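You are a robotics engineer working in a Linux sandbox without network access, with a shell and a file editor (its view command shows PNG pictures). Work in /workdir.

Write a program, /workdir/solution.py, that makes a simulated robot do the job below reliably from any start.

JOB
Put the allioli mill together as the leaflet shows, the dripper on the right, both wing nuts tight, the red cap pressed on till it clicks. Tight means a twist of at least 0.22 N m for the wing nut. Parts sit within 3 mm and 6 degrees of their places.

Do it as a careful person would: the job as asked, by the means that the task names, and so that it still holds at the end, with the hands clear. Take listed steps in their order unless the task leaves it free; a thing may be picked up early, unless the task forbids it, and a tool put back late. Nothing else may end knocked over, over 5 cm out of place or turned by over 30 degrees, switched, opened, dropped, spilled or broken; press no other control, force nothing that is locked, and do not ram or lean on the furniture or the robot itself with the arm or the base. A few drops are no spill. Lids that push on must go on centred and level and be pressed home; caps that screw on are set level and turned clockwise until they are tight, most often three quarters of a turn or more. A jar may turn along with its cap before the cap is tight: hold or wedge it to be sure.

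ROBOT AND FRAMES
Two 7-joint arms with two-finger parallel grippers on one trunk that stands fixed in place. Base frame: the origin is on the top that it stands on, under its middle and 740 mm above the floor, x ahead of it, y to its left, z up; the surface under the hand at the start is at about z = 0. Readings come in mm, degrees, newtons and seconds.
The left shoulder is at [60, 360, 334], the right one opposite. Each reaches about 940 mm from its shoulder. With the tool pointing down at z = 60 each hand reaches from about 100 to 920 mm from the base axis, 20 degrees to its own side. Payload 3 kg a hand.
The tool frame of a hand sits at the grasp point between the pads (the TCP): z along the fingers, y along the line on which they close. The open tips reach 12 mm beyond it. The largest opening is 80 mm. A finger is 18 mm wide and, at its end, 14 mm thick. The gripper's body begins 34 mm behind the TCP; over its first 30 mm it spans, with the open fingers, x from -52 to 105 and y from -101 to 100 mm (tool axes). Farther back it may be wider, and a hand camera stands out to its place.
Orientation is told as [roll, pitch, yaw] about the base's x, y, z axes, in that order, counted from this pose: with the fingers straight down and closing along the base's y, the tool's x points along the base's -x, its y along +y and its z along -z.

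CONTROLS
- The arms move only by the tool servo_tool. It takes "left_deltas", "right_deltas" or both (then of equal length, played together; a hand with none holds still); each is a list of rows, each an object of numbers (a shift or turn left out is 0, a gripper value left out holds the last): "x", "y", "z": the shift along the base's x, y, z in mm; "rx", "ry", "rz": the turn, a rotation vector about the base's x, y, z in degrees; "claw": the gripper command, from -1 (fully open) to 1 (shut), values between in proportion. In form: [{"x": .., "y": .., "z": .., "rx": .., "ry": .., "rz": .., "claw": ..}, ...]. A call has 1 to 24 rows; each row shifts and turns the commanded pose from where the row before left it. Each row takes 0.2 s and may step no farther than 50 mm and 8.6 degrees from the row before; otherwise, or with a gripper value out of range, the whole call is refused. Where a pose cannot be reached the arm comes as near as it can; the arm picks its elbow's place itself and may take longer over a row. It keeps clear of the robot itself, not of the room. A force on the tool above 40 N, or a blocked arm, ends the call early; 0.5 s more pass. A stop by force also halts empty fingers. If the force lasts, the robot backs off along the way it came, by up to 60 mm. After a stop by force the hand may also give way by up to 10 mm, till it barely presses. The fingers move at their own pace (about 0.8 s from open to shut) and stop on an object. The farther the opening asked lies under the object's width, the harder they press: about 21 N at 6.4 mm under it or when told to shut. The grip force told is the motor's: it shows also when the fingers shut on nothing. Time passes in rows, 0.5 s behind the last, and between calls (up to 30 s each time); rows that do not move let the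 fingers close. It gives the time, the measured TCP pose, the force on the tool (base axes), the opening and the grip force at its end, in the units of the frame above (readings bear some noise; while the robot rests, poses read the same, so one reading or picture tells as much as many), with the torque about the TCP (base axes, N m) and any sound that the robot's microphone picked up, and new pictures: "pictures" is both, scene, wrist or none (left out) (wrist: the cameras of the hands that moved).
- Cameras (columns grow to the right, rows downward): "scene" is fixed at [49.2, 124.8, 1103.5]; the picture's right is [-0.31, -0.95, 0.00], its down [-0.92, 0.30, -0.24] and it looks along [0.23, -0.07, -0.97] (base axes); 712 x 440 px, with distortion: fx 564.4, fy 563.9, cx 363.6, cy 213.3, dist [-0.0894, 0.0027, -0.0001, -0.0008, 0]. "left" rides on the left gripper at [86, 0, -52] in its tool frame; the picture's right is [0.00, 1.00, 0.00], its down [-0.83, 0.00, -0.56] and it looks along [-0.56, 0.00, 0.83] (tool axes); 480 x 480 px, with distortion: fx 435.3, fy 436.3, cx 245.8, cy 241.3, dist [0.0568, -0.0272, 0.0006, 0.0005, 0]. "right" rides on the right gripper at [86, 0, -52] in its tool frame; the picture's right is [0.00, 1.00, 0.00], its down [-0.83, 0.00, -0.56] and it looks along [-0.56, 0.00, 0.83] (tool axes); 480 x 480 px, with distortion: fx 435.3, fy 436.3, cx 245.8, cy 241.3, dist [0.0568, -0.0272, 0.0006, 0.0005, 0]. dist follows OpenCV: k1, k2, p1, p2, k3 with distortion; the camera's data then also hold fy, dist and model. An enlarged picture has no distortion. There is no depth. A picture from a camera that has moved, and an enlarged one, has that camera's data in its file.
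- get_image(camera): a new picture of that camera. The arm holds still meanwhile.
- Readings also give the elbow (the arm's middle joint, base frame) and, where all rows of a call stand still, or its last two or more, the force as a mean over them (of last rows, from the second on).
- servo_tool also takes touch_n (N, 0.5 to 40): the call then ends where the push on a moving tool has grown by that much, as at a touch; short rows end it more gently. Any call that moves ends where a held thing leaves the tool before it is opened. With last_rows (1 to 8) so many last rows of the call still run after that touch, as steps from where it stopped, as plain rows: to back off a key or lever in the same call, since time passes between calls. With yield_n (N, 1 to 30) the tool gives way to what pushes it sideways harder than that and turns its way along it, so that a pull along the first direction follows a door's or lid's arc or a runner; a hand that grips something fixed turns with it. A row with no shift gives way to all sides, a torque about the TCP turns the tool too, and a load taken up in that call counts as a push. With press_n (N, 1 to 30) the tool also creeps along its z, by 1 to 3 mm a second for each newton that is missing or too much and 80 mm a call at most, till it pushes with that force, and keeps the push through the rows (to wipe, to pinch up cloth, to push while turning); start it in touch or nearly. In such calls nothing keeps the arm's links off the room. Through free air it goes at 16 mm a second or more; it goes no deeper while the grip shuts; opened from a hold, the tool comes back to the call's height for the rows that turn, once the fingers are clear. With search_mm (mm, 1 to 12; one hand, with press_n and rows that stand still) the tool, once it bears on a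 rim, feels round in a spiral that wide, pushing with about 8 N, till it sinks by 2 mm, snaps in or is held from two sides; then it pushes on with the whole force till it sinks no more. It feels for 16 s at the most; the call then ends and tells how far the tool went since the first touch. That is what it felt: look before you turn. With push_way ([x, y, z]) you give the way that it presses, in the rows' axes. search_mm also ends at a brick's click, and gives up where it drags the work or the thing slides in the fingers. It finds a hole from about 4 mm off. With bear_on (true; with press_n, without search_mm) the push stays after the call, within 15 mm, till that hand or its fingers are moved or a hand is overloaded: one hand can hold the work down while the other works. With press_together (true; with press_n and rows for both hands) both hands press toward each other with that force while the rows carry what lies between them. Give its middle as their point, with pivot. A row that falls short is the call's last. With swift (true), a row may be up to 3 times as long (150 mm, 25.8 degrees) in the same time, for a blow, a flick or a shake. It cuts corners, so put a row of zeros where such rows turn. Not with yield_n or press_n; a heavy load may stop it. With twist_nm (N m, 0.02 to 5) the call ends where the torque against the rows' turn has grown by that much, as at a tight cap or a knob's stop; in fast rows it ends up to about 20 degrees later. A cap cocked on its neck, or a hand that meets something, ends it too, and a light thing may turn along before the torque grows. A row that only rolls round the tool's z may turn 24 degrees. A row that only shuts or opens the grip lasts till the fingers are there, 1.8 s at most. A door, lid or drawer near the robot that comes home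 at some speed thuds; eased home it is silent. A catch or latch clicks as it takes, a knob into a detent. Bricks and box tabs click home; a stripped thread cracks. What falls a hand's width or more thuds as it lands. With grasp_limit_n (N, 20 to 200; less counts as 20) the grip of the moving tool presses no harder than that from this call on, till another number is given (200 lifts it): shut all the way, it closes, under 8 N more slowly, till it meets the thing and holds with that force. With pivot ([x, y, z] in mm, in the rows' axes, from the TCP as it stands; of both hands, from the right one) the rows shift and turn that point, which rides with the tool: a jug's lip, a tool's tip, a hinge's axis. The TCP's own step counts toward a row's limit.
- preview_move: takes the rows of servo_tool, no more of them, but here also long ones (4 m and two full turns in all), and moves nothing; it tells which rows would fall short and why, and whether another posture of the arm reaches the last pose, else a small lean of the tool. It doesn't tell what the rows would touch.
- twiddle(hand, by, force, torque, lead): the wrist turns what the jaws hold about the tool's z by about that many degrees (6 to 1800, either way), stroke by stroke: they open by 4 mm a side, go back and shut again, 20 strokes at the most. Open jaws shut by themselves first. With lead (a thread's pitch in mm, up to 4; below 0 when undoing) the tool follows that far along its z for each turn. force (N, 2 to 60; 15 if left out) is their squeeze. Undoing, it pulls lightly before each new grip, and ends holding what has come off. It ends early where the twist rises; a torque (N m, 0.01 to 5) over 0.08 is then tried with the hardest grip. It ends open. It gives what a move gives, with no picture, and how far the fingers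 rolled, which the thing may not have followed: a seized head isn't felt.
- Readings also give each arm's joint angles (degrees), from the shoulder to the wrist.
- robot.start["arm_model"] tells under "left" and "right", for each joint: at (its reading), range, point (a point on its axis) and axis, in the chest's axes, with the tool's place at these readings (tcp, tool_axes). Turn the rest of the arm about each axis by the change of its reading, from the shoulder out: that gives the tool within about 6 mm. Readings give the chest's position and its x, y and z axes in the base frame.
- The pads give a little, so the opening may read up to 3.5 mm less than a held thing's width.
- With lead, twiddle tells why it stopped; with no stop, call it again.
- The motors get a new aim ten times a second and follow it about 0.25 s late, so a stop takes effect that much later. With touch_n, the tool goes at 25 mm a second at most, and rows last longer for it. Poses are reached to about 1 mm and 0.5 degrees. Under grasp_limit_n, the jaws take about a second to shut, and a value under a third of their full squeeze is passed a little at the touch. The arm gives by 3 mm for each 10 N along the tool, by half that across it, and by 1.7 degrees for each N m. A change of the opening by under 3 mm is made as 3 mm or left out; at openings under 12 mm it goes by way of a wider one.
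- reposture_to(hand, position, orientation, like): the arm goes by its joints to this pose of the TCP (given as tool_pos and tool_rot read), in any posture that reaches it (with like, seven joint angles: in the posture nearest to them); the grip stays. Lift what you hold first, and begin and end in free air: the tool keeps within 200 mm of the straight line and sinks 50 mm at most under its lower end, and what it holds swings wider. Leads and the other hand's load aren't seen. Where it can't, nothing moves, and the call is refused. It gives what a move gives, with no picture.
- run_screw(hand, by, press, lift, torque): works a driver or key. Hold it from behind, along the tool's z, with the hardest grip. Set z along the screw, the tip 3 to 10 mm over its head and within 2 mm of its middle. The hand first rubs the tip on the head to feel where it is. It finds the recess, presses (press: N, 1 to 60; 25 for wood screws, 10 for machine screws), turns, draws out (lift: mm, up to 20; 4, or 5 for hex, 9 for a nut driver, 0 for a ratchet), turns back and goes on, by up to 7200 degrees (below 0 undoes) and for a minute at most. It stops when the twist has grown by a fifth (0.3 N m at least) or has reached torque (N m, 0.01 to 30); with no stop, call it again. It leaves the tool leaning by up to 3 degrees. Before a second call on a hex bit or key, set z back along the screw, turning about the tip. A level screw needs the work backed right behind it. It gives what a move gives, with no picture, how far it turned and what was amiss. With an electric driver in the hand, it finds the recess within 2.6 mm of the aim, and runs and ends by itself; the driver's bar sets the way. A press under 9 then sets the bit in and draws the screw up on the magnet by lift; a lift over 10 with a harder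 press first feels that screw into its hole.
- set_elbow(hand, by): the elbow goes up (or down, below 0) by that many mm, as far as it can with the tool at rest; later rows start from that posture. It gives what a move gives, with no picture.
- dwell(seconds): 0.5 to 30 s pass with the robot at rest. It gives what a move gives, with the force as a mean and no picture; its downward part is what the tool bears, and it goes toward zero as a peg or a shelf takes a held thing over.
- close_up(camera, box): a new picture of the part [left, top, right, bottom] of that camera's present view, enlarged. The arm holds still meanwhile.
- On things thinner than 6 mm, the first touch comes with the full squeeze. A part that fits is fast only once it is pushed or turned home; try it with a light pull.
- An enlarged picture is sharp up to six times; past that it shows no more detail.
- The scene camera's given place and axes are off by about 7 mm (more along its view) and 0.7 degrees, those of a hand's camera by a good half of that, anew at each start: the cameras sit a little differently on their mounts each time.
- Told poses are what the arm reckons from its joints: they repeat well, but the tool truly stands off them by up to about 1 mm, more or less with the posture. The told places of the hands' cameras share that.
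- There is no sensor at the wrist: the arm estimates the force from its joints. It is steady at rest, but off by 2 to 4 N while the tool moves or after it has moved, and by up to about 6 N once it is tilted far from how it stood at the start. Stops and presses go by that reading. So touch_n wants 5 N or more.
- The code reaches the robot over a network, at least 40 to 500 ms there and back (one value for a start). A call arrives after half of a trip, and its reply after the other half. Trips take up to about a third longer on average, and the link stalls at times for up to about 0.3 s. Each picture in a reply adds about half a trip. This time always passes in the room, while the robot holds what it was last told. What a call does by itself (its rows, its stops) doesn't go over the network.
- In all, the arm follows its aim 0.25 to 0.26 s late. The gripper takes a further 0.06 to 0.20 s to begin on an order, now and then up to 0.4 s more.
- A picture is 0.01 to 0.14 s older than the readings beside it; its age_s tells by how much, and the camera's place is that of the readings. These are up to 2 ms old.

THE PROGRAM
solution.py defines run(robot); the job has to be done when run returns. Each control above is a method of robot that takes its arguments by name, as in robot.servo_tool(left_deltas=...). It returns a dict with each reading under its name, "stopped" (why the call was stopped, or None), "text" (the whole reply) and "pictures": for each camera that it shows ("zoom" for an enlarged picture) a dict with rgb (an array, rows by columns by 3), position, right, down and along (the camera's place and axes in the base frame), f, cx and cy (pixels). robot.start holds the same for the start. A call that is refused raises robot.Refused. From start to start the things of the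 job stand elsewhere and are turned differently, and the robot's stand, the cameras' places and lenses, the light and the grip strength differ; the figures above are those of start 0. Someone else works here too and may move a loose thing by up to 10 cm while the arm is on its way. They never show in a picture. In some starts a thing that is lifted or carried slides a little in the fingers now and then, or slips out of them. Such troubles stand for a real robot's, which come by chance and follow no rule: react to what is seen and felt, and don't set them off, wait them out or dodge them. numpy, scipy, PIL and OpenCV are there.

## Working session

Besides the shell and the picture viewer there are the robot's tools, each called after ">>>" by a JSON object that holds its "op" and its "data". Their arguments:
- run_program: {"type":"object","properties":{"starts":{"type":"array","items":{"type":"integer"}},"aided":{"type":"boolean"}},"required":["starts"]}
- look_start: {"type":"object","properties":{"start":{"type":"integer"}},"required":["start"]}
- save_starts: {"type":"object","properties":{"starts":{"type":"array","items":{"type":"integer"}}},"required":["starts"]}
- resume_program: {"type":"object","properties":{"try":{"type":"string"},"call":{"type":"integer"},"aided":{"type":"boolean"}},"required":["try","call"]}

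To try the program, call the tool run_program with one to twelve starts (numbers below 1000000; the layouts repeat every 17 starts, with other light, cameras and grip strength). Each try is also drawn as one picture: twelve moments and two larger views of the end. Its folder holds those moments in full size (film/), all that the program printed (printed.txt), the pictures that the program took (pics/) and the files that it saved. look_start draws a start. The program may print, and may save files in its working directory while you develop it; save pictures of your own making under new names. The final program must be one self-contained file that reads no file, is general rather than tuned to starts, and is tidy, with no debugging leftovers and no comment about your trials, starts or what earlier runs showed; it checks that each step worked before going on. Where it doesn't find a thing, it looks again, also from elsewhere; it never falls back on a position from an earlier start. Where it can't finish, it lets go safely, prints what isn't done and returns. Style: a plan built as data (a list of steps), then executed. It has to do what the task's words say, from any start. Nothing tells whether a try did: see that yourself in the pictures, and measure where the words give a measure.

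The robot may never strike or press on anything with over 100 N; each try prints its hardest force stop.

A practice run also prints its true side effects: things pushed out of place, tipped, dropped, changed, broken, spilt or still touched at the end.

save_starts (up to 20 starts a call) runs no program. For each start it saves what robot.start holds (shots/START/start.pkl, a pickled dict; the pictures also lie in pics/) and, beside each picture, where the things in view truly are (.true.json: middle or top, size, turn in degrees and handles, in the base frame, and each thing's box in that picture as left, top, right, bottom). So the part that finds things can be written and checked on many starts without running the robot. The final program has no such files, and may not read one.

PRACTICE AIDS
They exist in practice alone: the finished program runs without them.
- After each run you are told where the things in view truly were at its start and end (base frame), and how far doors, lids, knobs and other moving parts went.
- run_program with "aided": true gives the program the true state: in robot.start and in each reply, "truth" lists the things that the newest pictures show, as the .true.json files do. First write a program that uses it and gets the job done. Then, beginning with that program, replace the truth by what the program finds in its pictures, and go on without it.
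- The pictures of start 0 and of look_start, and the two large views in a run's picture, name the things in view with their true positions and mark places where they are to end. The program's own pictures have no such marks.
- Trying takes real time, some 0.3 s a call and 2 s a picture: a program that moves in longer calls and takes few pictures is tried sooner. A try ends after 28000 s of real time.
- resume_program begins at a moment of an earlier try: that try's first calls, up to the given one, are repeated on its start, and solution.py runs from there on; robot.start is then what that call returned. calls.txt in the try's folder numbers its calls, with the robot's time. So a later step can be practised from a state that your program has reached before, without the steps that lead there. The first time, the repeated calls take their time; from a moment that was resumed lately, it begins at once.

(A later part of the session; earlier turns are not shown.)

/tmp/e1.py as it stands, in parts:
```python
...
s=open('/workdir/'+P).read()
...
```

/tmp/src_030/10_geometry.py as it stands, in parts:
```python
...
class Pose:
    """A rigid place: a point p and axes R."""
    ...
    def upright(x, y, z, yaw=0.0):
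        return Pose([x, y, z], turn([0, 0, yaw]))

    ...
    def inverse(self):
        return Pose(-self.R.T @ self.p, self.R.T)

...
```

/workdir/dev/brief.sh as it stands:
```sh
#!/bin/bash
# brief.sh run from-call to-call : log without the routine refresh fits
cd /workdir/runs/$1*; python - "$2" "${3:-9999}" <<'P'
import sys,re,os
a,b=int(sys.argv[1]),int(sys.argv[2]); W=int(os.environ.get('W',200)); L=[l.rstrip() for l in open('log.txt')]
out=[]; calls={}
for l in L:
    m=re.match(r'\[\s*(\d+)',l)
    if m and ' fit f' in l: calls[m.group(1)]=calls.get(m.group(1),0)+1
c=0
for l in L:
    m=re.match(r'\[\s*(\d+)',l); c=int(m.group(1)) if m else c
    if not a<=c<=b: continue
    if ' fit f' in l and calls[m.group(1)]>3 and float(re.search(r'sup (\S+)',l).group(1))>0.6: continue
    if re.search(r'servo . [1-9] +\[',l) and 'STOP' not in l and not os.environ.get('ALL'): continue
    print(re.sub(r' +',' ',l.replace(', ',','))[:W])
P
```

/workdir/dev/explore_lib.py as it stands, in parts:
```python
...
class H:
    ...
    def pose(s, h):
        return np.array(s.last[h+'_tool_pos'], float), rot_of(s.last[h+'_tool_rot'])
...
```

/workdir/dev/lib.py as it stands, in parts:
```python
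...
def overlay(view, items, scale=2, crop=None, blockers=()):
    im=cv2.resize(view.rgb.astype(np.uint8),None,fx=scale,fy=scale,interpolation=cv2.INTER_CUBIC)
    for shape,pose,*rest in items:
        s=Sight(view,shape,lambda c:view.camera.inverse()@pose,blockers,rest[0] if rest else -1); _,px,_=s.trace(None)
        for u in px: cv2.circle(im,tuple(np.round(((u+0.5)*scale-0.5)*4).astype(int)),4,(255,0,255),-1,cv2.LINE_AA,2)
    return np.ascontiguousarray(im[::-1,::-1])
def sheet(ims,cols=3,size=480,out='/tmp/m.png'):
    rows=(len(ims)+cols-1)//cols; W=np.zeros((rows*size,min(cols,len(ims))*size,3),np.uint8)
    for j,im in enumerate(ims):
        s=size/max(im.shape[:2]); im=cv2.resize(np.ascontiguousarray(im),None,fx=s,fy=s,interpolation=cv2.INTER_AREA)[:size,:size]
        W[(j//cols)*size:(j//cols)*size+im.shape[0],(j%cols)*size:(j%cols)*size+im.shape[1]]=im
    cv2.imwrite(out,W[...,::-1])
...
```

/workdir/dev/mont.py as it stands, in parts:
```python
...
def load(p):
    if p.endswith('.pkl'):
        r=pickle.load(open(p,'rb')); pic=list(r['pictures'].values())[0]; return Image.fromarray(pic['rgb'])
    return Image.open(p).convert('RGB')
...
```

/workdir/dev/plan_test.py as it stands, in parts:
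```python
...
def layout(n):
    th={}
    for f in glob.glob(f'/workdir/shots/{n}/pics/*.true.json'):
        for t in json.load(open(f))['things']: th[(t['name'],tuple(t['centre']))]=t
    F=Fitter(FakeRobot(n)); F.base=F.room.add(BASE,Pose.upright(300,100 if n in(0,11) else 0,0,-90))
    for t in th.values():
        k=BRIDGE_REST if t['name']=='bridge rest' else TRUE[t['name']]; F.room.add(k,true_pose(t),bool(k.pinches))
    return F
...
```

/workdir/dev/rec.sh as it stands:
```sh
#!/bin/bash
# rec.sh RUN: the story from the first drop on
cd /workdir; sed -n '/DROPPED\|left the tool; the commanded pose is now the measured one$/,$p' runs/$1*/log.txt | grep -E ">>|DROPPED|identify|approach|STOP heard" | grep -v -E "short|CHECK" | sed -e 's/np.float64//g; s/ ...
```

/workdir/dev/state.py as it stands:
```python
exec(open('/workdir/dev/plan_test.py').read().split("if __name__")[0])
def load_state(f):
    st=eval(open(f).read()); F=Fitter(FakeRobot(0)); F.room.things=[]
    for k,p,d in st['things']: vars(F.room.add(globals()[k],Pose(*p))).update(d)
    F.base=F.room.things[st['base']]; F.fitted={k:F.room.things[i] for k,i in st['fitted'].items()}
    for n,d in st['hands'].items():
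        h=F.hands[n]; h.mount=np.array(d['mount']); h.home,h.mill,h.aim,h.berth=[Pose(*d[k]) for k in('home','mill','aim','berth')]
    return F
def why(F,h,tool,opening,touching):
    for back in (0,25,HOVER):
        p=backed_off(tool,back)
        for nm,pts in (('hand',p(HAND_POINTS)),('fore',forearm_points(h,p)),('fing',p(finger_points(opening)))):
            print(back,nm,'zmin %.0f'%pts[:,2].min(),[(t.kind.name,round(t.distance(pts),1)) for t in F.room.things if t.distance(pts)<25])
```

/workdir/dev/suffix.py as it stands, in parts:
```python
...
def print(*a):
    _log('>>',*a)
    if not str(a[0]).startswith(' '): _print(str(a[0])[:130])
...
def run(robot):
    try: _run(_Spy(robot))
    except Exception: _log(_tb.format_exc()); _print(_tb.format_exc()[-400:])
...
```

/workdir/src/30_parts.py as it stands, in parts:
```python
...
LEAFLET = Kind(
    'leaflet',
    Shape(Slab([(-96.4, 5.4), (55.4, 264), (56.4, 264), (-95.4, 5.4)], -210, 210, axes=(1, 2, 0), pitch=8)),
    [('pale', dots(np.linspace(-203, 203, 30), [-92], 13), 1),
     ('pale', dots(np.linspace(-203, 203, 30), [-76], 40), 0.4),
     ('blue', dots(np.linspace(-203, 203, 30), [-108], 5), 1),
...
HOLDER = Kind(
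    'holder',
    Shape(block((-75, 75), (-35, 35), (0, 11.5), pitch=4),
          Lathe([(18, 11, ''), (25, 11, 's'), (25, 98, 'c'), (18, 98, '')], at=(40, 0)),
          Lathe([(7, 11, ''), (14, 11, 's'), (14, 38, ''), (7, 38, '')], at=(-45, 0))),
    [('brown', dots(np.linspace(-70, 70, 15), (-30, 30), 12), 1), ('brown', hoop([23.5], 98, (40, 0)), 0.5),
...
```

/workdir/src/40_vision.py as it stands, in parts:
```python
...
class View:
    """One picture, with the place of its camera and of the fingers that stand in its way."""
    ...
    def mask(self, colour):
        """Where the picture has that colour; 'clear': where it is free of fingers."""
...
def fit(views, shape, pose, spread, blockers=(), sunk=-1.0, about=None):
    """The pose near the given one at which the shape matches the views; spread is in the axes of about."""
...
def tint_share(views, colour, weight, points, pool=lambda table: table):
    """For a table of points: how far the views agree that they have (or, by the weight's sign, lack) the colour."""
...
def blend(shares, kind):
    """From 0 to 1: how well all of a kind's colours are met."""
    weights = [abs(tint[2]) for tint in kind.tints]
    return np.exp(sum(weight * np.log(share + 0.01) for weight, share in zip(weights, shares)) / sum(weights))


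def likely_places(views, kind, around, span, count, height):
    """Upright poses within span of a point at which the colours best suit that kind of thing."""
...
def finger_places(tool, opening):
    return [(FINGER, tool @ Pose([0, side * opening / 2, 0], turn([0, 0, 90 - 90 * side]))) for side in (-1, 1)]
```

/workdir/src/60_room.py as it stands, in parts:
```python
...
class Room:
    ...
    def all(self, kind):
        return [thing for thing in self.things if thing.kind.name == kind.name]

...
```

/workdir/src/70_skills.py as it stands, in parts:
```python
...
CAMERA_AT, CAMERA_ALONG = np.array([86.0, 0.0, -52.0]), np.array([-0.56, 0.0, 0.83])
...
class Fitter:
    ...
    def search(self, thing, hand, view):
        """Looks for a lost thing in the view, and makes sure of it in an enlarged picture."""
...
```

```bash
cd /workdir; sed -n '/DROPPED dripper lid/,$p' runs/037_start127/log.txt | grep -E "approach|STOP|identify" | sed -e 's/np.float64//g; s/, /,/g; s/  */ /g' | cut -c1-210 | head -14; echo; W=150 dev/rec.sh 037_start128 75 | awk 'NR>12' | grep -v "nut None [0-9]*s" | awk '/identify/{if(p){print;p=0}else p=1;next}{p=0;print}' ; grep -B3 -A3 "arm was blocked" runs/037_start134/log.txt | grep -v " fit " | cut -c1-250 | head
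```

```text
[368 554] identify i172 dripper lid ((140,0),[320.1,-235.2,-0.1],-74,1,0.84) 2s true [([321.0,-235.0,12.0],-11.0,15.0,139)]
[369 554] identify i173 dripper lid ((140,0),[320.7,-234.9,-0.5],-74,2,0.88) 4s true [([321.0,-235.0,12.0],-11.0,15.0,139)]
[372 563] approach ('dripper lid','right',(140,0),'pinch',2,'yaw',30,'lean',15,'open',(59.0),'room 11.0 strain 0.00') 2.6s
[383 575] servo r 9 [380.7,-226.9,63.9] [1.5,16.2,30.3] F [3.5,1.0,3.5] Mz 0.13 op 28.5 [8,10,13,154,-6,33,-3] STOP stops so far: 1,the hardest at 40 N | stopped in row 9 (right hand): the force on the tool pas
[387 579] servo r 5 [380.2,-227.1,63.8] [1.5,16.7,30.3] F [1.6,-0.5,2.7] Mz -0.03 op 28.5 STOP stops so far: 2,the hardest at 40 N | stopped in row 4 (right hand): the force on the tool passed its limit at 40 N
[391 583] servo r 5 [380.5,-226.9,63.4] [1.4,16.7,30.3] F [1.8,-1.2,1.2] Mz 0.07 op 28.5 STOP stops so far: 3,the hardest at 40 N | stopped in row 4 (right hand): the force on the tool passed its limit at 40 N 
[395 587] servo r 5 [381.2,-225.5,63.9] [1.7,16.5,30.4] F [0.1,-0.8,0.0] Mz -0.02 op 28.5 STOP stops so far: 4,the hardest at 40 N | stopped in row 4 (right hand): the force on the tool passed its limit at 40 N
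[400 593] servo r 8 {'touch_n': 6.0} [378.4,-226.5,28.1] [1.3,16.4,30.2] F [1.6,-1.0,0.0] Mz 0.03 op 28.5 STOP stops so far: 4,the hardest at 40 N | stopped in row 4 (right hand): touch
[406 599] identify i180 dripper lid ((140,0),[366.2,-233.6,-0.2],43,3,0.83) 3s true [([369.0,-233.0,12.0],-12.0,3.0,139)]
[407 599] identify i181 dripper lid ((140,0),[368.0,-233.3,-0.5],-13,4,0.88) 3s true [([369.0,-233.0,12.0],-12.0,3.0,139)]
[411 612] approach ('dripper lid','right',(140,0),'pinch',0,'yaw',-193,'lean',-20,'open',56,'room 11.1 strain 0.00') 3.1s
[413 613] servo r 5 {'touch_n': 8.0} [387.4,-239.0,70.7] [0.1,-19.9,166.6] F [0.8,0.5,0.7] Mz 0.08 op 55.5 STOP stops so far: 4,the hardest at 40 N | stopped in row 2 (right hand): touch
[414 614] servo r 12 {'touch_n': 8.0} [387.7,-239.0,70.5] [0.2,-19.9,166.6] F [0.0,0.3,1.6] Mz 0.0 op 55.5 [42,10,-22,152,23,38,-169] STOP stops so far: 4,the hardest at 40 N | stopped in row 2 (right hand): to
[421 624] servo r 11 [400.6,-247.0,81.9] [-0.8,42.3,-13.9] F [1.3,-1.0,4.6] Mz 0.02 op 55.5 [3,19,7,136,15,65,14] STOP stops so far: 5,the hardest at 40 N | stopped in row 11 (right hand): the force on the tool

[166 251] >> left nut: test drop
[173 260] identify i076 nut ((125,90),[253.9,-210.3,-0.1],-38,2,0.91) 7s true [([252.0,-211.0,8.0],-5.0,-129.0,123),([226.0,-124.0,11.0],0.0,101.0,180
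[179 283] approach ('nut','left',(125,90),p0,y-218,l-20,53.4,'room 5.7 strain 0.48') 7.9s
[204 324] identify i089 nut ((125,90),[327.3,227.4,0.1],171,4,0.96) 7s true [([331.0,227.0,8.0],-5.0,81.0,123),([226.0,-124.0,11.0],0.0,101.0,180)]
[210 348] approach ('nut','right',(125,90),p0,y-9,l-20,53.4,'room 25.0 strain 0.55') 6.0s
[233 384] identify i103 nut ((125,90),[327.8,228.5,-0.0],172,3,0.97) 7s true [([331.0,228.0,8.0],-5.0,82.0,123),([226.0,-124.0,11.0],0.0,101.0,180)]
[239 407] approach ('nut','right',(125,90),p0,y-8,l-20,53.4,'room 25.0 strain 0.56') 5.6s
[260 442] identify i117 nut ((125,90),[308.2,228.4,0.1],172,2,0.93) 6s true [([311.0,227.0,8.0],-5.0,82.0,123),([226.0,-124.0,11.0],0.0,101.0,180)]
[266 465] approach ('nut','right',(125,90),p0,y-8,l-20,53.4,'room 25.0 strain 0.56') 6.0s
[287 500] identify i131 nut ((125,90),[307.7,228.1,0.1],172,2,0.94) 6s true [([311.0,228.0,8.0],-5.0,82.0,123),([226.0,-124.0,11.0],0.0,101.0,180)]
[293 522] approach ('nut','right',(125,90),p0,y-8,l-20,53.4,'room 25.0 strain 0.58') 6.4s
[317 560] identify i145 nut ((125,90),[307.8,227.9,0.1],173,2,0.93) 5s true [([311.0,227.0,8.0],-5.0,83.0,123),([226.0,-124.0,11.0],0.0,101.0,180)]
[323 581] approach ('nut','right',(125,90),p0,y-8,l-20,53.4,'room 25.0 strain 0.55') 4.4s
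[345 616] identify i159 nut ((125,90),[287.8,228.7,0.0],172,2,0.9) 5s true [([291.0,228.0,8.0],-5.0,82.0,123),([226.0,-124.0,11.0],0.0,101.0,180)]
[351 638] approach ('nut','right',(125,90),p0,y-8,l-20,53.4,'room 25.0 strain 0.63') 4.4s
[375 674] identify i173 nut ((125,90),[287.6,227.8,0.0],174,3,0.91) 6s true [([291.0,227.0,8.0],-5.0,84.0,123),([226.0,-124.0,11.0],0.0,101.0,180)]
[381 697] approach ('nut','right',(125,90),p0,y-7,l-20,53.4,'room 25.0 strain 0.58') 5.3s
[403 732] identify i187 nut ((125,90),[287.0,227.4,-0.1],174,2,0.89) 7s true [([290.0,227.0,8.0],-5.0,84.0,123),([226.0,-124.0,11.0],0.0,101.0,180)]
[409 759] approach ('nut','right',(125,90),p0,y-7,l-20,53.4,'room 25.0 strain 0.57') 4.7s
[432 796] identify i201 nut ((125,90),[267.2,228.7,0.1],173,1,0.88) 8s true [([270.0,228.0,8.0],-5.0,83.0,123),([226.0,-124.0,11.0],0.0,101.0,180)]
[439 826] approach ('nut','right',(125,90),p1,y-187,l0,53.4,'room 23.0 strain 0.56') 6.7s
[446 834] >> left nut: the nut cannot be taken upright
[463 867] identify i215 nut ((125,90),[275.9,201.1,0.1],53,4,0.94) 7s true [([275.0,198.0,8.0],-5.0,-36.0,123),([226.0,-124.0,11.0],0.0,101.0,180)]
[470 896] approach ('nut','right',(125,90),p0,y-126,l-20,53.4,'room 25.0 strain 0.44') 5.8s
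[494 938] identify i229 nut ((125,90),[287.1,226.5,0.0],173,2,0.89) 8s true [([290.0,226.0,8.0],-5.0,83.0,123),([226.0,-124.0,11.0],0.0,101.0,180)]
[500 965] approach ('nut','right',(125,90),p0,y-8,l-20,53.4,'room 24.1 strain 0.60') 5.9s
[523 1001] identify i243 nut ((125,90),[287.7,227.1,-0.0],173,3,0.9) 8s true [([291.0,227.0,8.0],-5.0,84.0,123),([226.0,-124.0,11.0],0.0,101.0,180)]
[529 1029] approach ('nut','right',(125,90),p0,y-7,l-20,53.4,'room 24.7 strain 0.58') 4.7s
[551 1066] identify i257 nut ((125,90),[287.3,227.9,-0.1],173,2,0.92) 7s true [([291.0,227.0,8.0],-5.0,84.0,123),([226.0,-124.0,11.0],0.0,101.0,180)]
[557 1092] approach ('nut','right',(125,90),p0,y-7,l-20,53.4,'room 25.0 strain 0.59') 5.0s
[581 1130] identify i271 nut ((125,90),[287.4,228.3,0.0],174,2,0.88) 6s true [([291.0,228.0,8.0],-5.0,84.0,123),([226.0,-124.0,11.0],0.0,101.0,180)]
[587 1155] approach ('nut','right',(125,90),p0,y-7,l-20,53.4,'room 25.0 strain 0.57') 4.3s
[611 1194] identify i285 nut ((125,90),[289.0,228.2,-0.0],174,2,0.92) 7s true [([292.0,228.0,8.0],-5.0,84.0,123),([226.0,-124.0,11.0],0.0,101.0,180)]
[625  1017]     servo r 1  [335.6, -243.2, 16.2] [0.2, -9.8, 165.1] F [-0.7, -0.4, -0.6] Mz 0.11 op 31.7   stops so far: 1, the hardest at 40 N
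[626  1018]     servo r 1  [335.1, -242.8, 16.3] [0.1, -9.8, 165.1] F [-0.3, -0.7, -0.3] Mz 0.01 op 16.6   stops so far: 1, the hardest at 40 N
[627  1020]     servo r 3  [334.9, -243.0, 28.2] [0.1, -9.8, 165.1] F [-0.8, -0.3, -2.0] Mz -0.29 op 16.6   stops so far: 1, the hardest at 40 N
[629  1023]     servo r 7  [336.2, -241.9, 91.4] [0.3, 9.0, 165.0] F [0.1, -0.6, -1.4] Mz -0.04 op 16.6  STOP stops so far: 2, the hardest at 40 N | stopped in row 7 (right hand): the arm was blocked (arm near the robot's body); the commanded pose is
[629  1023] >> red cap: the right hand was stopped: stopped in row 7 (right hand): the arm was blocked (arm near the robot's body); the commanded pose is now the measured one
[629  1023]   RECOVER; last text: ["stopped in row 7 (right hand): the arm was blocked (arm near the robot's body); the commanded pose is now the measured one"]
[630  1024]     servo r 1  [336.2, -242.0, 91.4] [0.3, 8.9, 164.9] F [-0.1, -0.5, -1.4] Mz -0.05 op 16.6   stops so far: 2, the hardest at 40 N
[631  1025]     servo r 4 {'touch_n': 15.0} [335.7, -242.4, 103.7] [0.3, 8.9, 164.9] F [-1.0, -0.1, -2.1] Mz -0.06 op 16.6   stops so far: 2, the hardest at 40 N
[631  1025]   TRUTH [(' crank', [300.0, 26.0, 198.0], -89.0, 7), ('ub cap', [339.0, -244.0, 97.0], -80.0, 19)]
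```

```bash
cd /workdir && grep -E "HOLDER|identify.*holder|>> [a-z ]*$" runs/037_start127/log.txt | cut -c1-150 | tail -22; W=200 dev/brief.sh 037_start127 372 384 | grep -v " fit "
```

```text
[ 34    48] >> mortar
[ 56    78] >> splash ring
[ 81   108] >> bridge
[106   140] >> left wing nut
[200   290] >> right wing nut
[292   460] >> beater
[318   494] >> dripper
[346   526] >> dripper lid
[372 563] servo r 10 [333.2,-226.9,74.2] [0.0,15.3,29.9] F [2.3,0.5,1.9] Mz 0.05 op 58.9 [11,2,15,163,-3,30,-1]
[372 563] approach ('dripper lid','right',(140,0),'pinch',2,'yaw',30,'lean',15,'open',np.float64(59.0),'room 11.0 strain 0.00') 2.6s
[374 565] servo r 5 {'touch_n': 8.0} [328.3,-228.6,53.6] [-0.2,14.8,29.9] F [2.7,-1.9,-1.0] Mz 0.04 op 58.9
[375 567] servo r 8 {'touch_n': 8.0} [319.7,-235.0,15.0] [-0.1,14.8,29.8] F [2.3,0.0,1.5] Mz 0.14 op 58.9
[383 575] servo r 9 [380.7,-226.9,63.9] [1.5,16.2,30.3] F [3.5,1.0,3.5] Mz 0.13 op 28.5 [8,10,13,154,-6,33,-3] STOP stops so far: 1,the hardest at 40 N | stopped in row 9 (right hand): the force on th
[383 575] >> dripper lid: the right hand was stopped: stopped in row 9 (right hand): the force on the tool passed its limit at 40 N (the readings are from after the stop); the commanded pose is now th
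[383 575] RECOVER; last text: ['stopped in row 9 (right hand): the force on the tool passed its limit at 40 N (the readings are from after the stop); the commanded pose is now the measured one']
```

View /workdir/runs/037_start127/film.png

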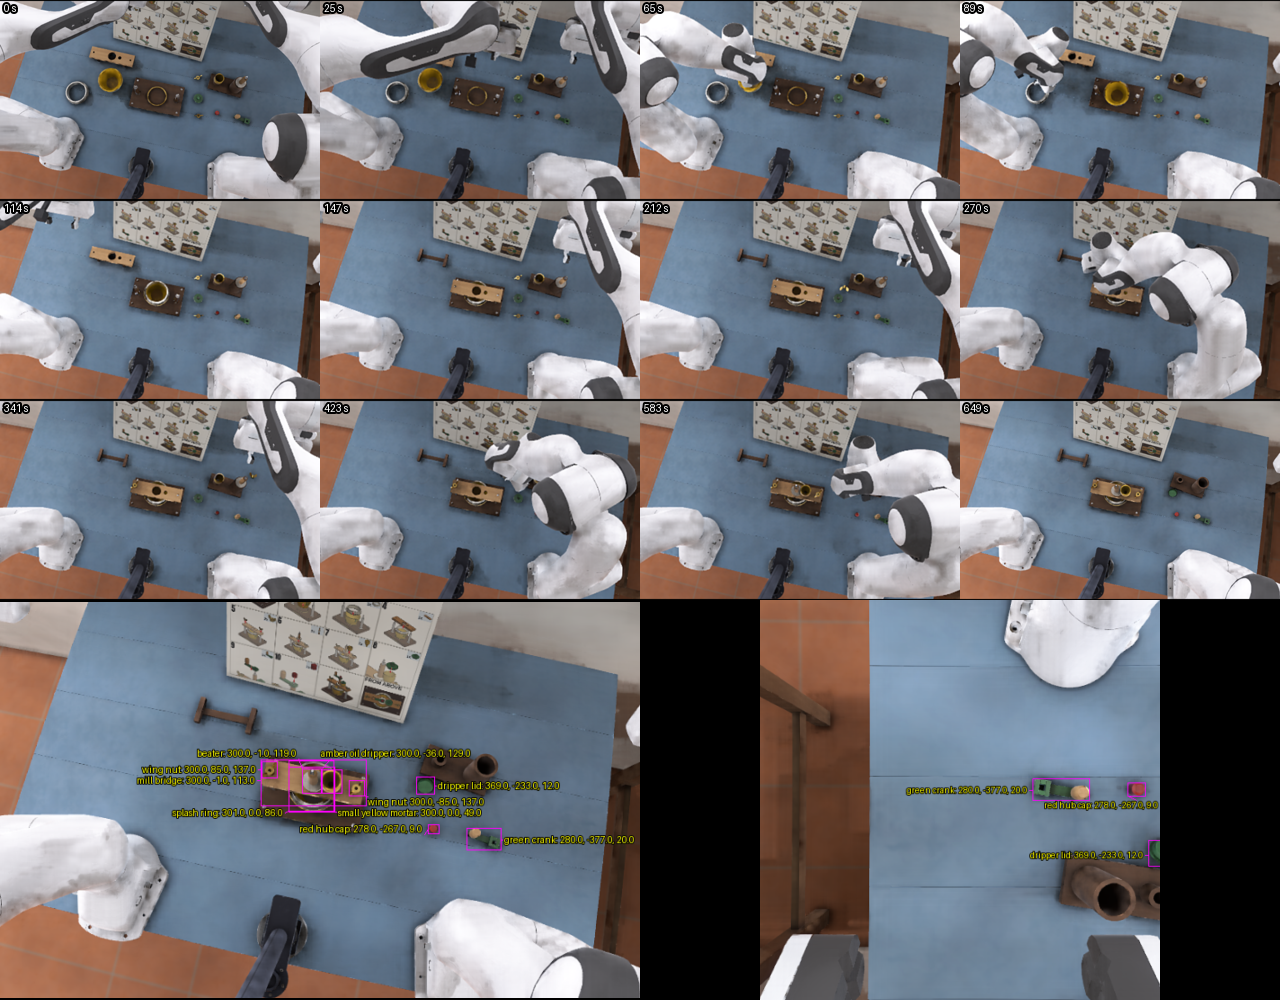

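```bash
cd /workdir && for d in runs/03[3-7]_start*; do echo $d $(sed -n '1,/>> mortar/p' $d/log.txt | grep -E "seek (holder|leaflet)" | sed -e 's/.*seek//; s/\[[-0-9., ]*\], //; s/np.float64//g'); done | cut -c1-200; sed -n '1,/>> mortar/p' runs/037_start127/log.txt | grep seek | cut -c1-170
```

```text
runs/033_start127 leaflet [(-94, np.float32(0.96))] 0.5s holder [] 0.5s holder [] 0.4s
runs/033_start128 leaflet [(-82, np.float32(0.87))] 1.1s holder [(-88, np.float32(0.92))] 1.1s
runs/033_start129 leaflet [(-88, np.float32(0.96))] 0.5s holder [(-96, np.float32(0.91))] 0.6s
runs/034_start127 leaflet [(-94, np.float32(0.66))] 0.4s holder [(-96, np.float32(0.81))] 0.4s
runs/034_start128 leaflet [(-82, np.float32(0.81))] 0.9s holder [(-88, np.float32(0.91))] 0.9s
runs/034_start129 leaflet [(-88, np.float32(0.97))] 0.9s holder [(-95, np.float32(0.9))] 1.3s
runs/034_start130 leaflet [(-84, np.float32(0.84))] 1.0s holder [(-62, np.float32(0.78))] 1.2s
runs/034_start131 leaflet [(-91, np.float32(0.98))] 0.9s holder [(-108, np.float32(0.86))] 0.7s
runs/034_start133 leaflet [(-89, np.float32(0.99))] 0.5s holder [] 0.3s holder [] 0.8s
runs/034_start134 leaflet [(-95, np.float32(0.61))] 0.4s holder [(-99, np.float32(0.88))] 0.4s
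runs/034_start135 leaflet [(-89, np.float32(0.95))] 0.4s holder [(-113, np.float32(0.81))] 0.6s
runs/035_start135
runs/036_start127 leaflet [(-94, np.float32(0.78))] 0.4s holder [(-95, np.float32(0.82))] 0.5s
runs/036_start128 leaflet [(-82, np.float32(0.97))] 0.9s holder [(-88, np.float32(0.9))] 1.0s
runs/036_start129 leaflet [(-88, np.float32(0.96))] 0.7s holder [(-95, np.float32(0.91))] 1.0s
runs/036_start131 leaflet [(-91, np.float32(0.84))] 0.9s holder [(-108, np.float32(0.86))] 1.0s
runs/037_start127 leaflet [(-94, np.float32(0.91))] 0.8s holder [] 0.9s holder [] 0.7s
runs/037_start128 leaflet [(-82, np.float32(0.87))] 0.8s holder [(-88, np.float32(0.87))] 0.8s
runs/037_start133 leaflet [(-89, np.float32(0.97))] 0.4s holder [(-91, np.float32(0.75))] 0.4s
runs/037_start134 leaflet [(-95, np.float32(0.77))] 0.6s holder [(-98, np.float32(0.86))] 0.8s
[  4     7]   seek base [([301.7, -1.1, 0.0], 90, np.float32(0.9))] 0.2s
[ 34    48]   seek leaflet [([610.8, 39.4, 0.0], -94, np.float32(0.91))] 0.8s
[ 34    48]   seek holder [] 0.9s
[ 34    48]   seek holder [] 0.7s
[ 34    48]   seek mortar [([319.5, 203.7, 0.0], 0, np.float32(0.94))] 0.6s
[ 34    48]   seek splash ring [([245.1, 345.8, 0.0], 0, np.float32(0.93))] 0.6s
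[ 34    48]   seek bridge [([434.2, 232.7, 14.0], -91, np.float32(0.81))] 1.2s
[ 34    48]   seek beater [([407.3, -327.0, 15.0], 87, np.float32(0.88))] 1.1s
[ 34    48]   seek dripper [([414.5, -242.5, 16.0], 0, np.float32(0.98))] 0.3s
[ 34    48]   seek dripper lid [([327.6, -177.5, 0.0], 0, np.float32(0.82))] 0.2s
[ 34    48]   seek crank [([272.1, -402.5, 0.0], -100, np.float32(0.76))] 0.4s
[ 34    48]   seek wing nut [([252.5, -192.0, 0.0], 104, np.float32(0.85)), ([418.7, -159.5, 0.0], 126, np.float32(0.83))] 0.6s
[ 34    48]   seek red cap [([281.5, -268.9, 0.0], 0, np.float32(0.73))] 0.2s
```

```bash
cd /workdir && ls runs/037_start127/pics | head -40 | tr '\n' ' '; echo; cat runs/037_start127/pics/$(ls runs/037_start127/pics | grep json | head -1) | head -c 600; echo; grep -E "calibrate" runs/037_start127/log.txt; ls -d runs/* | wc -l; du -sh runs; df -h . | tail -1
```

```text
000_left.json 000_left.png 000_right.json 000_right.png 000_scene.json 000_scene.png 005_left.json 005_left.png 007_left.json 007_left.png 010_left.json 010_left.png 012_left.json 012_left.png 014_left.json 014_left.png 017_left.json 017_left.png 020_left.json 020_left.png 023_left.json 023_left.png 026_right.json 026_right.png 028_right.json 028_right.png 030_right.json 030_right.png 033_right.json 033_right.png 035_right.json 035_right.png 038_right.json 038_right.png 041_right.json 041_right.png 045_left.json 045_left.png 050_left.json 050_left.png 
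{"position": [413.1, 167.9, 406.7], "right": [-0.0015, 1.0, 0.0002], "down": [0.8273, 0.0011, 0.5618], "along": [0.5618, 0.001, -0.8273], "f": 435.3, "cx": 245.8, "cy": 241.3, "fy": 436.3, "dist": [0.0568, -0.0272, 0.0006, 0.0005, 0], "model": "radial", "age_s": 0.131}
[ 14    19]  calibrate ('left', [0.27, -1.48, 4.37, 0.11, -0.0, -0.07], [299.41, -1.29, 0.2], -90.09) 6.4s
[ 29    39]  calibrate ('right', [-2.19, -0.51, 10.06, 0.39, 0.04, 0.05], [299.53, -0.81, 0.22], -90.14) 6.7s
72
3.0G	runs
/dev/vda        252G  4.4G   77G   6% /
```

```bash
cd /workdir && cat > dev/surv.py <<'E'
exec(open('/workdir/dev/state.py').read())
import ast
CAM=Pose(CAMERA_AT,np.array([[0,1,0],[-0.83,0,-0.56],[-0.56,0,0.83]]).T); CAM.R=Rotation.from_matrix(CAM.R).as_matrix()
def survey_views(run):
    log=open(run+'/log.txt').read(); cal={m[0]:m for m in (ast.literal_eval(x) for x in re.findall(r"calibrate (\(.*\)) ",log))}
    end=int(re.search(r'\[\s*(\d+)\s+\d+\]   seek leaflet',log).group(1)); out=[]
    for h in ('left','right'):
        fs=[f for f in sorted(glob.glob(run+'/pics/*_%s.json'%h)) if 0<int(f.split('/')[-1][:3])]
        gets=[int(l.split()[0]) for l in open(run+'/calls.txt') if 'get_image' in l and int(l.split()[0])<=end]
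        fs=[f for f in fs if json.load(open(f))['position'][2]>330][:40]
        fs=[f for f in fs if abs(json.load(open(f))['position'][2]-488.3)<3 or abs(json.load(open(f))['position'][2]-501.2)<3]
        k=next(i for i,f in enumerate(fs) if abs(json.load(open(f))['position'][2]-488.3)<3)
        for f in fs[k:k+2]:
            pic=json.load(open(f)); pic['rgb']=cv2.imread(f[:-4]+'png')[...,::-1]
            v=View(pic,np.array(cal[h][1]),[]); v.fingers=finger_places(v.told@CAM.inverse(),80); out.append(v)
    return out,Pose.upright(*cal['right'][2],cal['right'][3])
def truth_at(run):
    n=int(run.split('start')[1])%17; return layout(n)
E
python - <<'E'
import json,glob
for f in sorted(glob.glob('/workdir/runs/037_start127/pics/*.json'))[3:20]: print(f[-14:],json.load(open(f))['position'])
E
```

```text
/005_left.json [317.3, 30.1, 500.8]
/007_left.json [212.2, -35.1, 334.0]
/010_left.json [288.5, 10.8, 320.0]
/012_left.json [302.1, 155.2, 291.8]
/014_left.json [458.7, 156.2, 290.9]
/017_left.json [415.9, -2.7, 316.4]
/020_left.json [277.6, -2.3, 490.0]
/023_left.json [335.6, 298.1, 500.9]
026_right.json [209.2, 29.5, 335.3]
028_right.json [285.9, -15.4, 320.3]
030_right.json [298.3, -159.4, 293.3]
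033_right.json [456.4, -160.0, 291.6]
035_right.json [412.0, -2.1, 317.2]
038_right.json [275.9, -2.9, 490.2]
041_right.json [336.2, -301.7, 501.9]
/045_left.json [335.8, 297.8, 500.9]
/050_left.json [359.4, 302.3, 163.5]
```

```bash
cd /workdir && cat > dev/surv.py <<'E'
exec(open('/workdir/dev/state.py').read())
import ast
CAM=Pose(CAMERA_AT,Rotation.from_matrix(np.array([[0,1,0],[-0.83,0,-0.56],[-0.56,0,0.83]]).T).as_matrix())
def survey_views(run):
    log=open(run+'/log.txt').read(); cal={m[0]:m for m in (ast.literal_eval(x) for x in re.findall(r"calibrate (\(.*\)) ",log))}
    fs=sorted(glob.glob(run+'/pics/*.json'))[3:]; fs=[f for f in fs if 'true' not in f]; k=next(i for i,f in enumerate(fs) if f.endswith('right.json')); out=[]
    for f in fs[k-2:k]+fs[k+5:k+7]:
        pic=json.load(open(f)); pic['rgb']=cv2.imread(f[:-4]+'png')[...,::-1]
        v=View(pic,np.array(cal[f.split('_')[-1][:-5]][1]),[]); v.fingers=finger_places(v.told@CAM.inverse(),80); out.append(v)
    return out,Pose.upright(*cal['right'][2],cal['right'][3])
def truth_at(run): return layout(int(run.split('start')[1])%17)
def shares(views,kind,pose): return [round(float(tint_share(views,c,w,pose(p)[None],np.mean)),2) for c,p,w in kind.tints]
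RUNS=[r for r in sorted(glob.glob('/workdir/runs/0[2-9]*_start*')) if r>'/workdir/runs/026' and 'seek leaflet' in open(r+'/log.txt').read()]
E
cat > /tmp/t.py <<'E'
exec(open('/workdir/dev/surv.py').read())
for r in RUNS:
    vs,base=survey_views(r); F=truth_at(r); o=[]
    for kind,views in ((HOLDER,vs[1::2]),(HOLDER,vs[::2]),(LEAFLET,vs)):
        t=F.room.all(kind)
        if not t: continue
        m=fit(views,kind.shape,t[0].pose,(4,4,0,0,0,2),sunk=kind.sunk); sh=shares(views,kind,m.pose)
        o.append('%.2f %s b%.2f'%(m.support,sh,blend(sh,kind)))
    print(r[-12:],' | '.join(o))
E
python /tmp/t.py
```

```text
029_start102 0.82 [0.79, 0.85, 0.98] b0.88 | 0.69 [0.84, 0.6, 0.99] b0.84 | 0.75 [0.95, 0.6, 0.99, 0.9] b0.91
029_start103 0.83 [0.83, 0.73, 0.98] b0.87 | 0.87 [0.83, 0.76, 0.96] b0.87 | 0.96 [0.93, 0.67, 0.99, 0.99] b0.93
029_start104 0.92 [0.73, 0.67, 0.98] b0.80 | 0.63 [0.69, 0.6, 0.98] b0.77 | 1.00 [0.99, 0.67, 0.99, 0.99] b0.95
029_start106 0.88 [0.7, 0.69, 0.97] b0.79 | 0.71 [0.71, 0.6, 0.98] b0.78 | 0.99 [0.98, 0.65, 0.99, 0.88] b0.92
029_start108 0.78 [0.82, 0.76, 0.98] b0.87 | 0.65 [0.81, 0.82, 0.97] b0.87 | 0.98 [0.97, 0.67, 0.99, 0.93] b0.93
029_start115 0.88 [0.73, 0.86, 0.97] b0.85 | 0.75 [0.79, 0.6, 0.99] b0.82 | 0.93 [0.95, 0.65, 0.95, 0.66] b0.86
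030_start120 0.87 [0.86, 0.78, 0.98] b0.89 | 0.92 [0.83, 0.87, 0.96] b0.89 | 1.00 [0.87, 0.65, 0.99, 0.99] b0.90
030_start122 0.85 [0.67, 0.7, 0.97] b0.78 | 0.92 [0.8, 0.6, 0.98] b0.82 | 0.99 [0.87, 0.67, 0.99, 0.99] b0.91
030_start123 0.85 [0.73, 0.66, 0.98] b0.80 | 0.63 [0.71, 0.6, 0.98] b0.78 | 0.78 [0.99, 0.61, 0.99, 0.92] b0.92
030_start124 0.89 [0.77, 0.81, 0.98] b0.86 | 0.64 [0.78, 0.47, 0.96] b0.76 | 0.89 [0.92, 0.61, 0.88, 0.77] b0.84
030_start125 0.85 [0.78, 0.77, 0.98] b0.85 | 0.75 [0.82, 0.94, 0.96] b0.90 | 0.93 [0.94, 0.66, 0.99, 0.94] b0.92
030_start126 0.89 [0.75, 0.74, 0.96] b0.82 | 0.82 [0.81, 0.6, 0.99] b0.82 | 0.99 [0.92, 0.67, 0.94, 0.99] b0.91
031_start127 0.85 [0.76, 0.64, 0.98] b0.81 | 0.57 [0.69, 0.6, 0.98] b0.77 | 0.80 [0.97, 0.61, 0.99, 0.93] b0.92
031_start128 0.89 [0.76, 0.8, 0.97] b0.85 | 0.67 [0.71, 0.6, 0.98] b0.78 | 0.92 [0.88, 0.64, 0.99, 0.99] b0.91
031_start129 0.88 [0.73, 0.53, 0.98] b0.76 | 0.71 [0.96, 0.6, 0.97] b0.88 | 0.98 [0.95, 0.66, 0.99, 0.88] b0.91
031_start130 0.80 [0.7, 0.53, 0.95] b0.74 | 0.72 [0.99, 0.6, 0.98] b0.89 | 0.85 [0.97, 0.66, 0.99, 0.99] b0.94
032_start127 0.80 [0.76, 0.63, 0.98] b0.81 | 0.68 [0.78, 0.6, 0.98] b0.81 | 0.90 [0.98, 0.64, 0.99, 0.94] b0.93
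033_start127 0.62 [0.71, 0.17, 0.98] b0.60 | 0.71 [0.78, 0.6, 0.98] b0.81 | 0.95 [0.98, 0.64, 0.99, 0.93] b0.93
033_start128 0.92 [0.73, 0.81, 0.98] b0.84 | 0.72 [0.72, 0.6, 0.98] b0.78 | 0.86 [0.9, 0.63, 0.99, 0.99] b0.91
033_start129 0.91 [0.73, 0.57, 0.98] b0.78 | 0.70 [0.96, 0.6, 0.97] b0.88 | 0.96 [0.96, 0.66, 0.99, 0.88] b0.92
034_start127 0.82 [0.75, 0.71, 0.97] b0.82 | 0.65 [0.6, 0.6, 0.98] b0.72 | 0.68 [0.96, 0.61, 0.99, 0.91] b0.91
034_start128 0.91 [0.73, 0.78, 0.98] b0.83 | 0.74 [0.73, 0.6, 0.98] b0.79 | 0.87 [0.91, 0.63, 0.99, 0.99] b0.91
034_start129 0.89 [0.73, 0.56, 0.98] b0.77 | 0.72 [0.96, 0.6, 0.97] b0.88 | 0.98 [0.95, 0.66, 0.99, 0.88] b0.91
034_start130 0.80 [0.73, 0.53, 0.94] b0.75 | 0.55 [0.98, 0.6, 0.98] b0.89 | 0.84 [0.96, 0.66, 0.99, 0.99] b0.94
034_start131 0.86 [0.91, 0.86, 0.98] b0.93 | 0.86 [0.76, 0.63, 0.96] b0.80 | 0.98 [0.9, 0.62, 0.99, 0.99] b0.91
034_start133 0.70 [0.7, 0.62, 0.98] b0.78 | 0.68 [0.71, 0.6, 0.98] b0.78 | 0.99 [0.92, 0.68, 0.99, 0.97] b0.92
034_start134 0.89 [0.79, 0.78, 0.96] b0.85 | 0.73 [0.8, 0.6, 0.98] b0.82 | 0.61 [0.92, 0.64, 0.99, 0.99] b0.92
034_start135 0.81 [0.76, 0.61, 0.98] b0.80 | 0.77 [0.81, 0.72, 0.96] b0.85 | 0.96 [0.99, 0.65, 0.99, 0.98] b0.94
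036_start127 0.82 [0.76, 0.71, 0.98] b0.83 | 0.71 [0.78, 0.6, 0.98] b0.81 | 0.76 [0.99, 0.6, 0.99, 0.97] b0.93
036_start128 0.89 [0.74, 0.78, 0.98] b0.84 | 0.76 [0.73, 0.6, 0.98] b0.79 | 0.97 [0.9, 0.63, 0.99, 0.99] b0.91
036_start129 0.92 [0.73, 0.56, 0.98] b0.77 | 0.75 [0.95, 0.6, 0.97] b0.88 | 0.96 [0.97, 0.66, 0.99, 0.88] b0.92
036_start131 0.86 [0.92, 0.91, 0.98] b0.95 | 0.78 [0.75, 0.59, 0.97] b0.79 | 0.82 [0.9, 0.63, 0.99, 0.99] b0.91
037_start127 0.54 [0.72, 0.33, 0.97] b0.68 | 0.75 [0.78, 0.6, 0.98] b0.81 | 0.92 [0.98, 0.64, 0.99, 0.92] b0.93
037_start128 0.88 [0.75, 0.8, 0.97] b0.84 | 0.76 [0.71, 0.6, 0.98] b0.78 | 0.87 [0.92, 0.61, 0.99, 0.99] b0.91
037_start133 0.75 [0.72, 0.63, 0.98] b0.79 | 0.57 [0.71, 0.6, 0.98] b0.78 | 0.97 [0.94, 0.69, 0.99, 0.97] b0.93
037_start134 0.86 [0.81, 0.74, 0.96] b0.85 | 0.66 [0.78, 0.6, 0.98] b0.81 | 0.76 [0.92, 0.61, 0.99, 0.99] b0.91
```

```bash
cd /workdir && cat > /tmp/t.py <<'E'
exec(open('/workdir/dev/surv.py').read())
ims=[]
for r,kind in (('037_start127',HOLDER),('034_start133',HOLDER),('034_start134',LEAFLET)):
    vs,base=survey_views('runs/'+r); F=truth_at(r); t=F.room.all(kind)[0]
    v=vs[3] if kind is HOLDER else vs[2]
    print([ (np.round(p.p),p.yaw) for p in likely_places(vs[1::2],kind,base.p,560,4,0)],t.pose.p,t.pose.yaw)
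    m=fit([v],kind.shape,t.pose,(4,4,0,0,0,2),sunk=kind.sunk); print(m.pose.p,m.pose.yaw,m.support)
    ims+=[overlay(v,[(kind.shape,m.pose,kind.sunk)]),np.dstack([v.mask('brown' if kind is HOLDER else 'pale')[::-1,::-1]*255]*3).astype(np.uint8)]
sheet(ims[::2]+ims[1::2],3,480)
E
python /tmp/t.py
```

```text
[(array([291.,  74.,   0.]), 5.09078567792296), (array([291., -82.,   0.]), 0.0), (array([ 411., -289.,    0.]), -95.27914474800612), (array([333.,  50.,   0.]), 91.63414220261329)] [ 413. -285.    0.] -95.0
[ 410.84424722 -290.71623879    0.        ] -95.13200569461695 0.5358535647392273
[(array([293.,  76.,   0.]), 0.0), (array([290., -74.,   0.]), -3.6450025453927886), (array([332.,  52.,   0.]), 91.63414220261329), (array([332., -38.,   0.]), -90.18835907008314)] [ 498. -276.    0.] -91.0
[ 495.75846535 -274.07282844    0.        ] -91.28969532639624 0.7040091156959534
[(array([ 611., -115.,    0.]), -96.70853952544091), (array([ -44., -245.,    0.]), 120.54307828955716), (array([ -44., -470.,    0.]), 60.27153914477858), (array([-29., 485.,   0.]), 114.19870574800153)] [ 605. -108.    0.] -95.0
[ 606.18355777 -107.70092707    0.        ] -94.77864545866034 1.0
```

View /tmp/m.png

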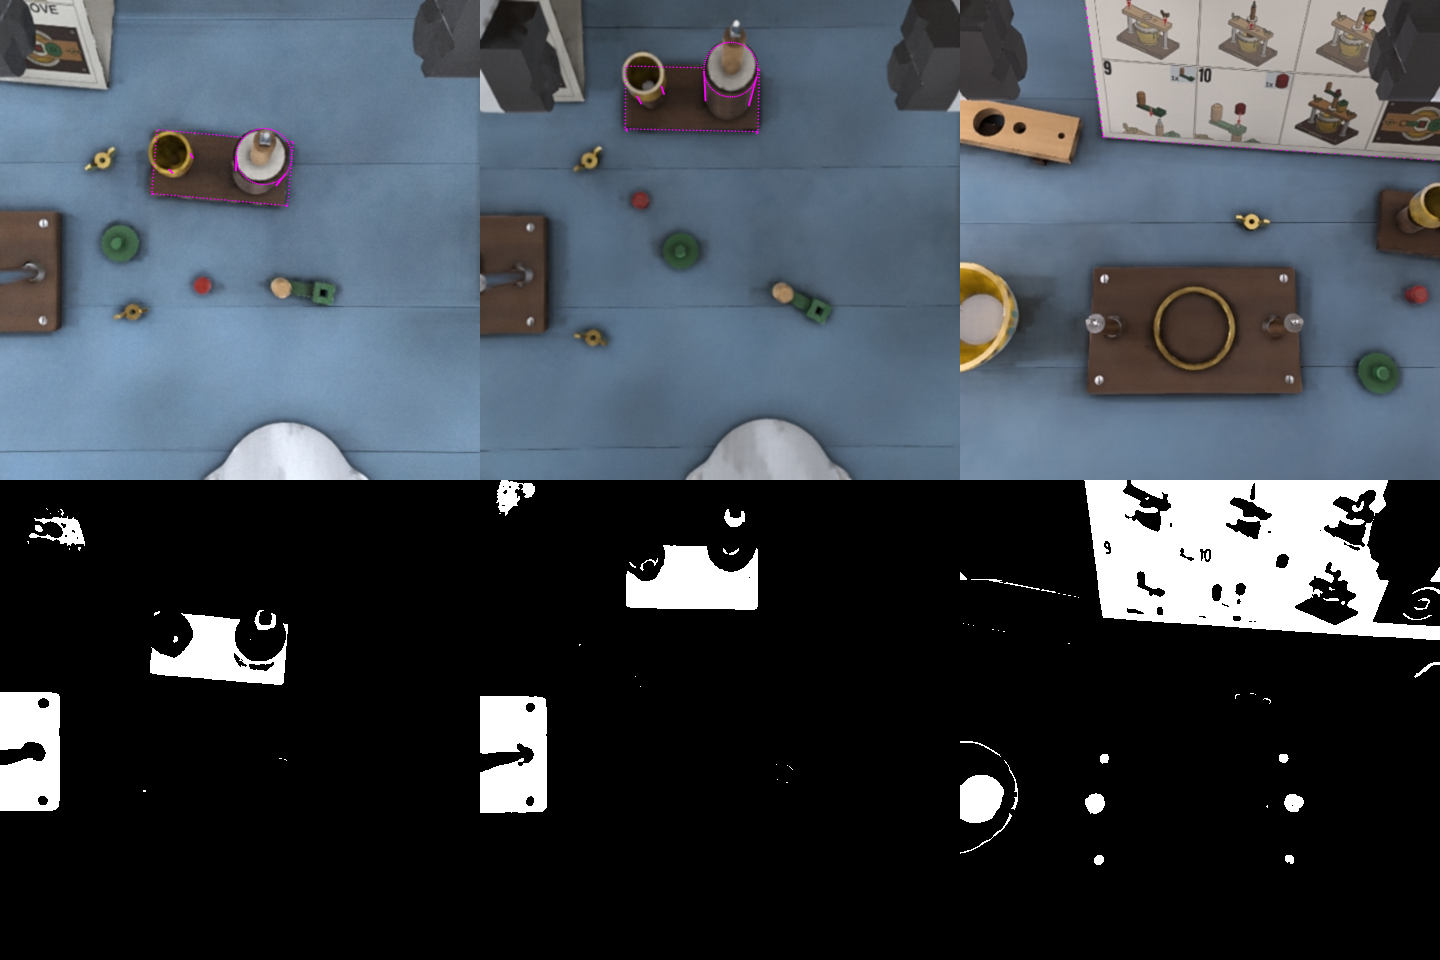

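```bash
cd /workdir && grep -h -E "calibrate \('right" runs/03*_start127/log.txt runs/03*_start129/log.txt | cut -c12-120; grep -h "calib support" runs/03[3-7]*/log.txt | cut -c28- | tr '\n' ' '; python - <<'E'
import re,glob,ast,numpy as np
M=[ast.literal_eval(x)[1] for f in glob.glob('/workdir/runs/0[23]*/log.txt') if f>'/workdir/runs/026' for x in re.findall(r"calibrate (\(.*\)) ",open(f).read())]
M=np.array(M); print(len(M),M.mean(0).round(2),M.std(0).round(2),np.abs(M).max(0))
E
```

```text
  calibrate ('right', [-3.16, -0.95, 10.06, 0.27, 0.26, -0.24], [299.58, -0.98, 0.41], -89.82) 6.2s
  calibrate ('right', [-2.57, -0.37, 10.18, 0.44, 0.2, -0.15], [299.37, -1.41, 0.23], -89.98) 6.2s
  calibrate ('right', [-2.3, -0.88, 10.64, 0.34, 0.07, -0.02], [299.61, -1.11, -0.26], -89.96) 6.0s
  calibrate ('right', [-1.69, -0.74, 10.39, 0.38, 0.02, 0.22], [299.41, -0.86, 0.39], -90.34) 5.9s
  calibrate ('right', [-2.81, -0.32, 9.62, 0.4, 0.12, -0.19], [299.91, -1.17, 0.79], -89.91) 5.4s
  calibrate ('right', [-2.19, -0.51, 10.06, 0.39, 0.04, 0.05], [299.53, -0.81, 0.22], -90.14) 6.7s
  calibrate ('right', [-1.48, 2.36, 2.1, -0.42, 0.21, -0.21], [301.42, 0.56, -0.3], -90.08) 6.4s
  calibrate ('right', [-1.37, 2.43, 1.68, -0.44, 0.18, -0.14], [301.46, 0.53, 0.18], -90.18) 6.2s
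  calibrate ('right', [-1.34, 2.36, 1.86, -0.45, 0.16, -0.12], [301.46, 0.48, -0.07], -90.17) 8.3s
  calibrate ('right', [-1.49, 2.46, 1.82, -0.45, 0.2, -0.16], [301.35, 0.53, -0.04], -90.13) 5.7s
 [0.89, 0.85, 0.88, 0.85, 0.88]  [0.85, 0.82, 0.91, 0.86, 0.83]  [0.87, 0.86, 0.85, 0.89, 0.88]  [0.86, 0.86, 0.91, 0.91, 0.82]  [0.86, 0.84, 0.88, 0.88, 0.86]  [0.88, 0.84, 0.88, 0.85, 0.86]  [0.73, 0.63, 0.85, 0.82, 0.9]  [0.88, 0.85, 0.9, 0.85, 0.81]  [0.88, 0.84, 0.86, 0.88, 0.89]  [0.85, 0.88, 0.94, 0.89, 0.87]  [0.86, 0.85, 0.87, 0.84, 0.88]  [0.87, 0.83, 0.89, 0.84, 0.86]  [0.84, 0.77, 0.8, 0.75, 0.79]  [0.76, 0.77, 0.89, 0.85, 0.78]  [0.9, 0.89, 0.89, 0.86, 0.88]  [0.87, 0.88, 0.91, 0.9, 0.86]  [0.85, 0.85, 0.86, 0.84, 0.85]  [0.84, 0.82, 0.87, 0.81, 0.82]  [0.86, 0.8, 0.8, 0.82, 0.86]  [0.81, 0.83, 0.85, 0.88, 0.83]  [0.78, 0.75, 0.78, 0.84, 0.73]  [0.84, 0.84, 0.64, 0.79, 0.81]  [0.88, 0.71, 0.87, 0.86, 0.9]  [0.83, 0.82, 0.86, 0.86, 0.76]  [0.87, 0.83, 0.85, 0.87, 0.87]  [0.87, 0.86, 0.91, 0.89, 0.82]  [0.84, 0.82, 0.87, 0.86, 0.86]  [0.86, 0.83, 0.87, 0.87, 0.83]  [0.9, 0.86, 0.86, 0.88, 0.88]  [0.87, 0.88, 0.92, 0.87, 0.89]  [0.87, 0.87, 0.87, 0.86, 0.89]  [0.87, 0.85, 0.86, 0.84, 0.83]  [0.88, 0.83, 0.86, 0.88, 0.88]  [0.88, 0.85, 0.94, 0.88, 0.86]  [0.87, 0.87, 0.84, 0.85, 0.87]  [0.82, 0.8, 0.86, 0.82, 0.86]  [0.86, 0.78, 0.82, 0.82, 0.82]  [0.86, 0.82, 0.85, 0.84, 0.57] 72 [-0.07 -0.38  1.81 -0.04  0.    0.01] [2.01 2.5  5.68 0.26 0.22 0.21] [ 4.51  6.87 15.71  0.51  0.59  0.64]
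```

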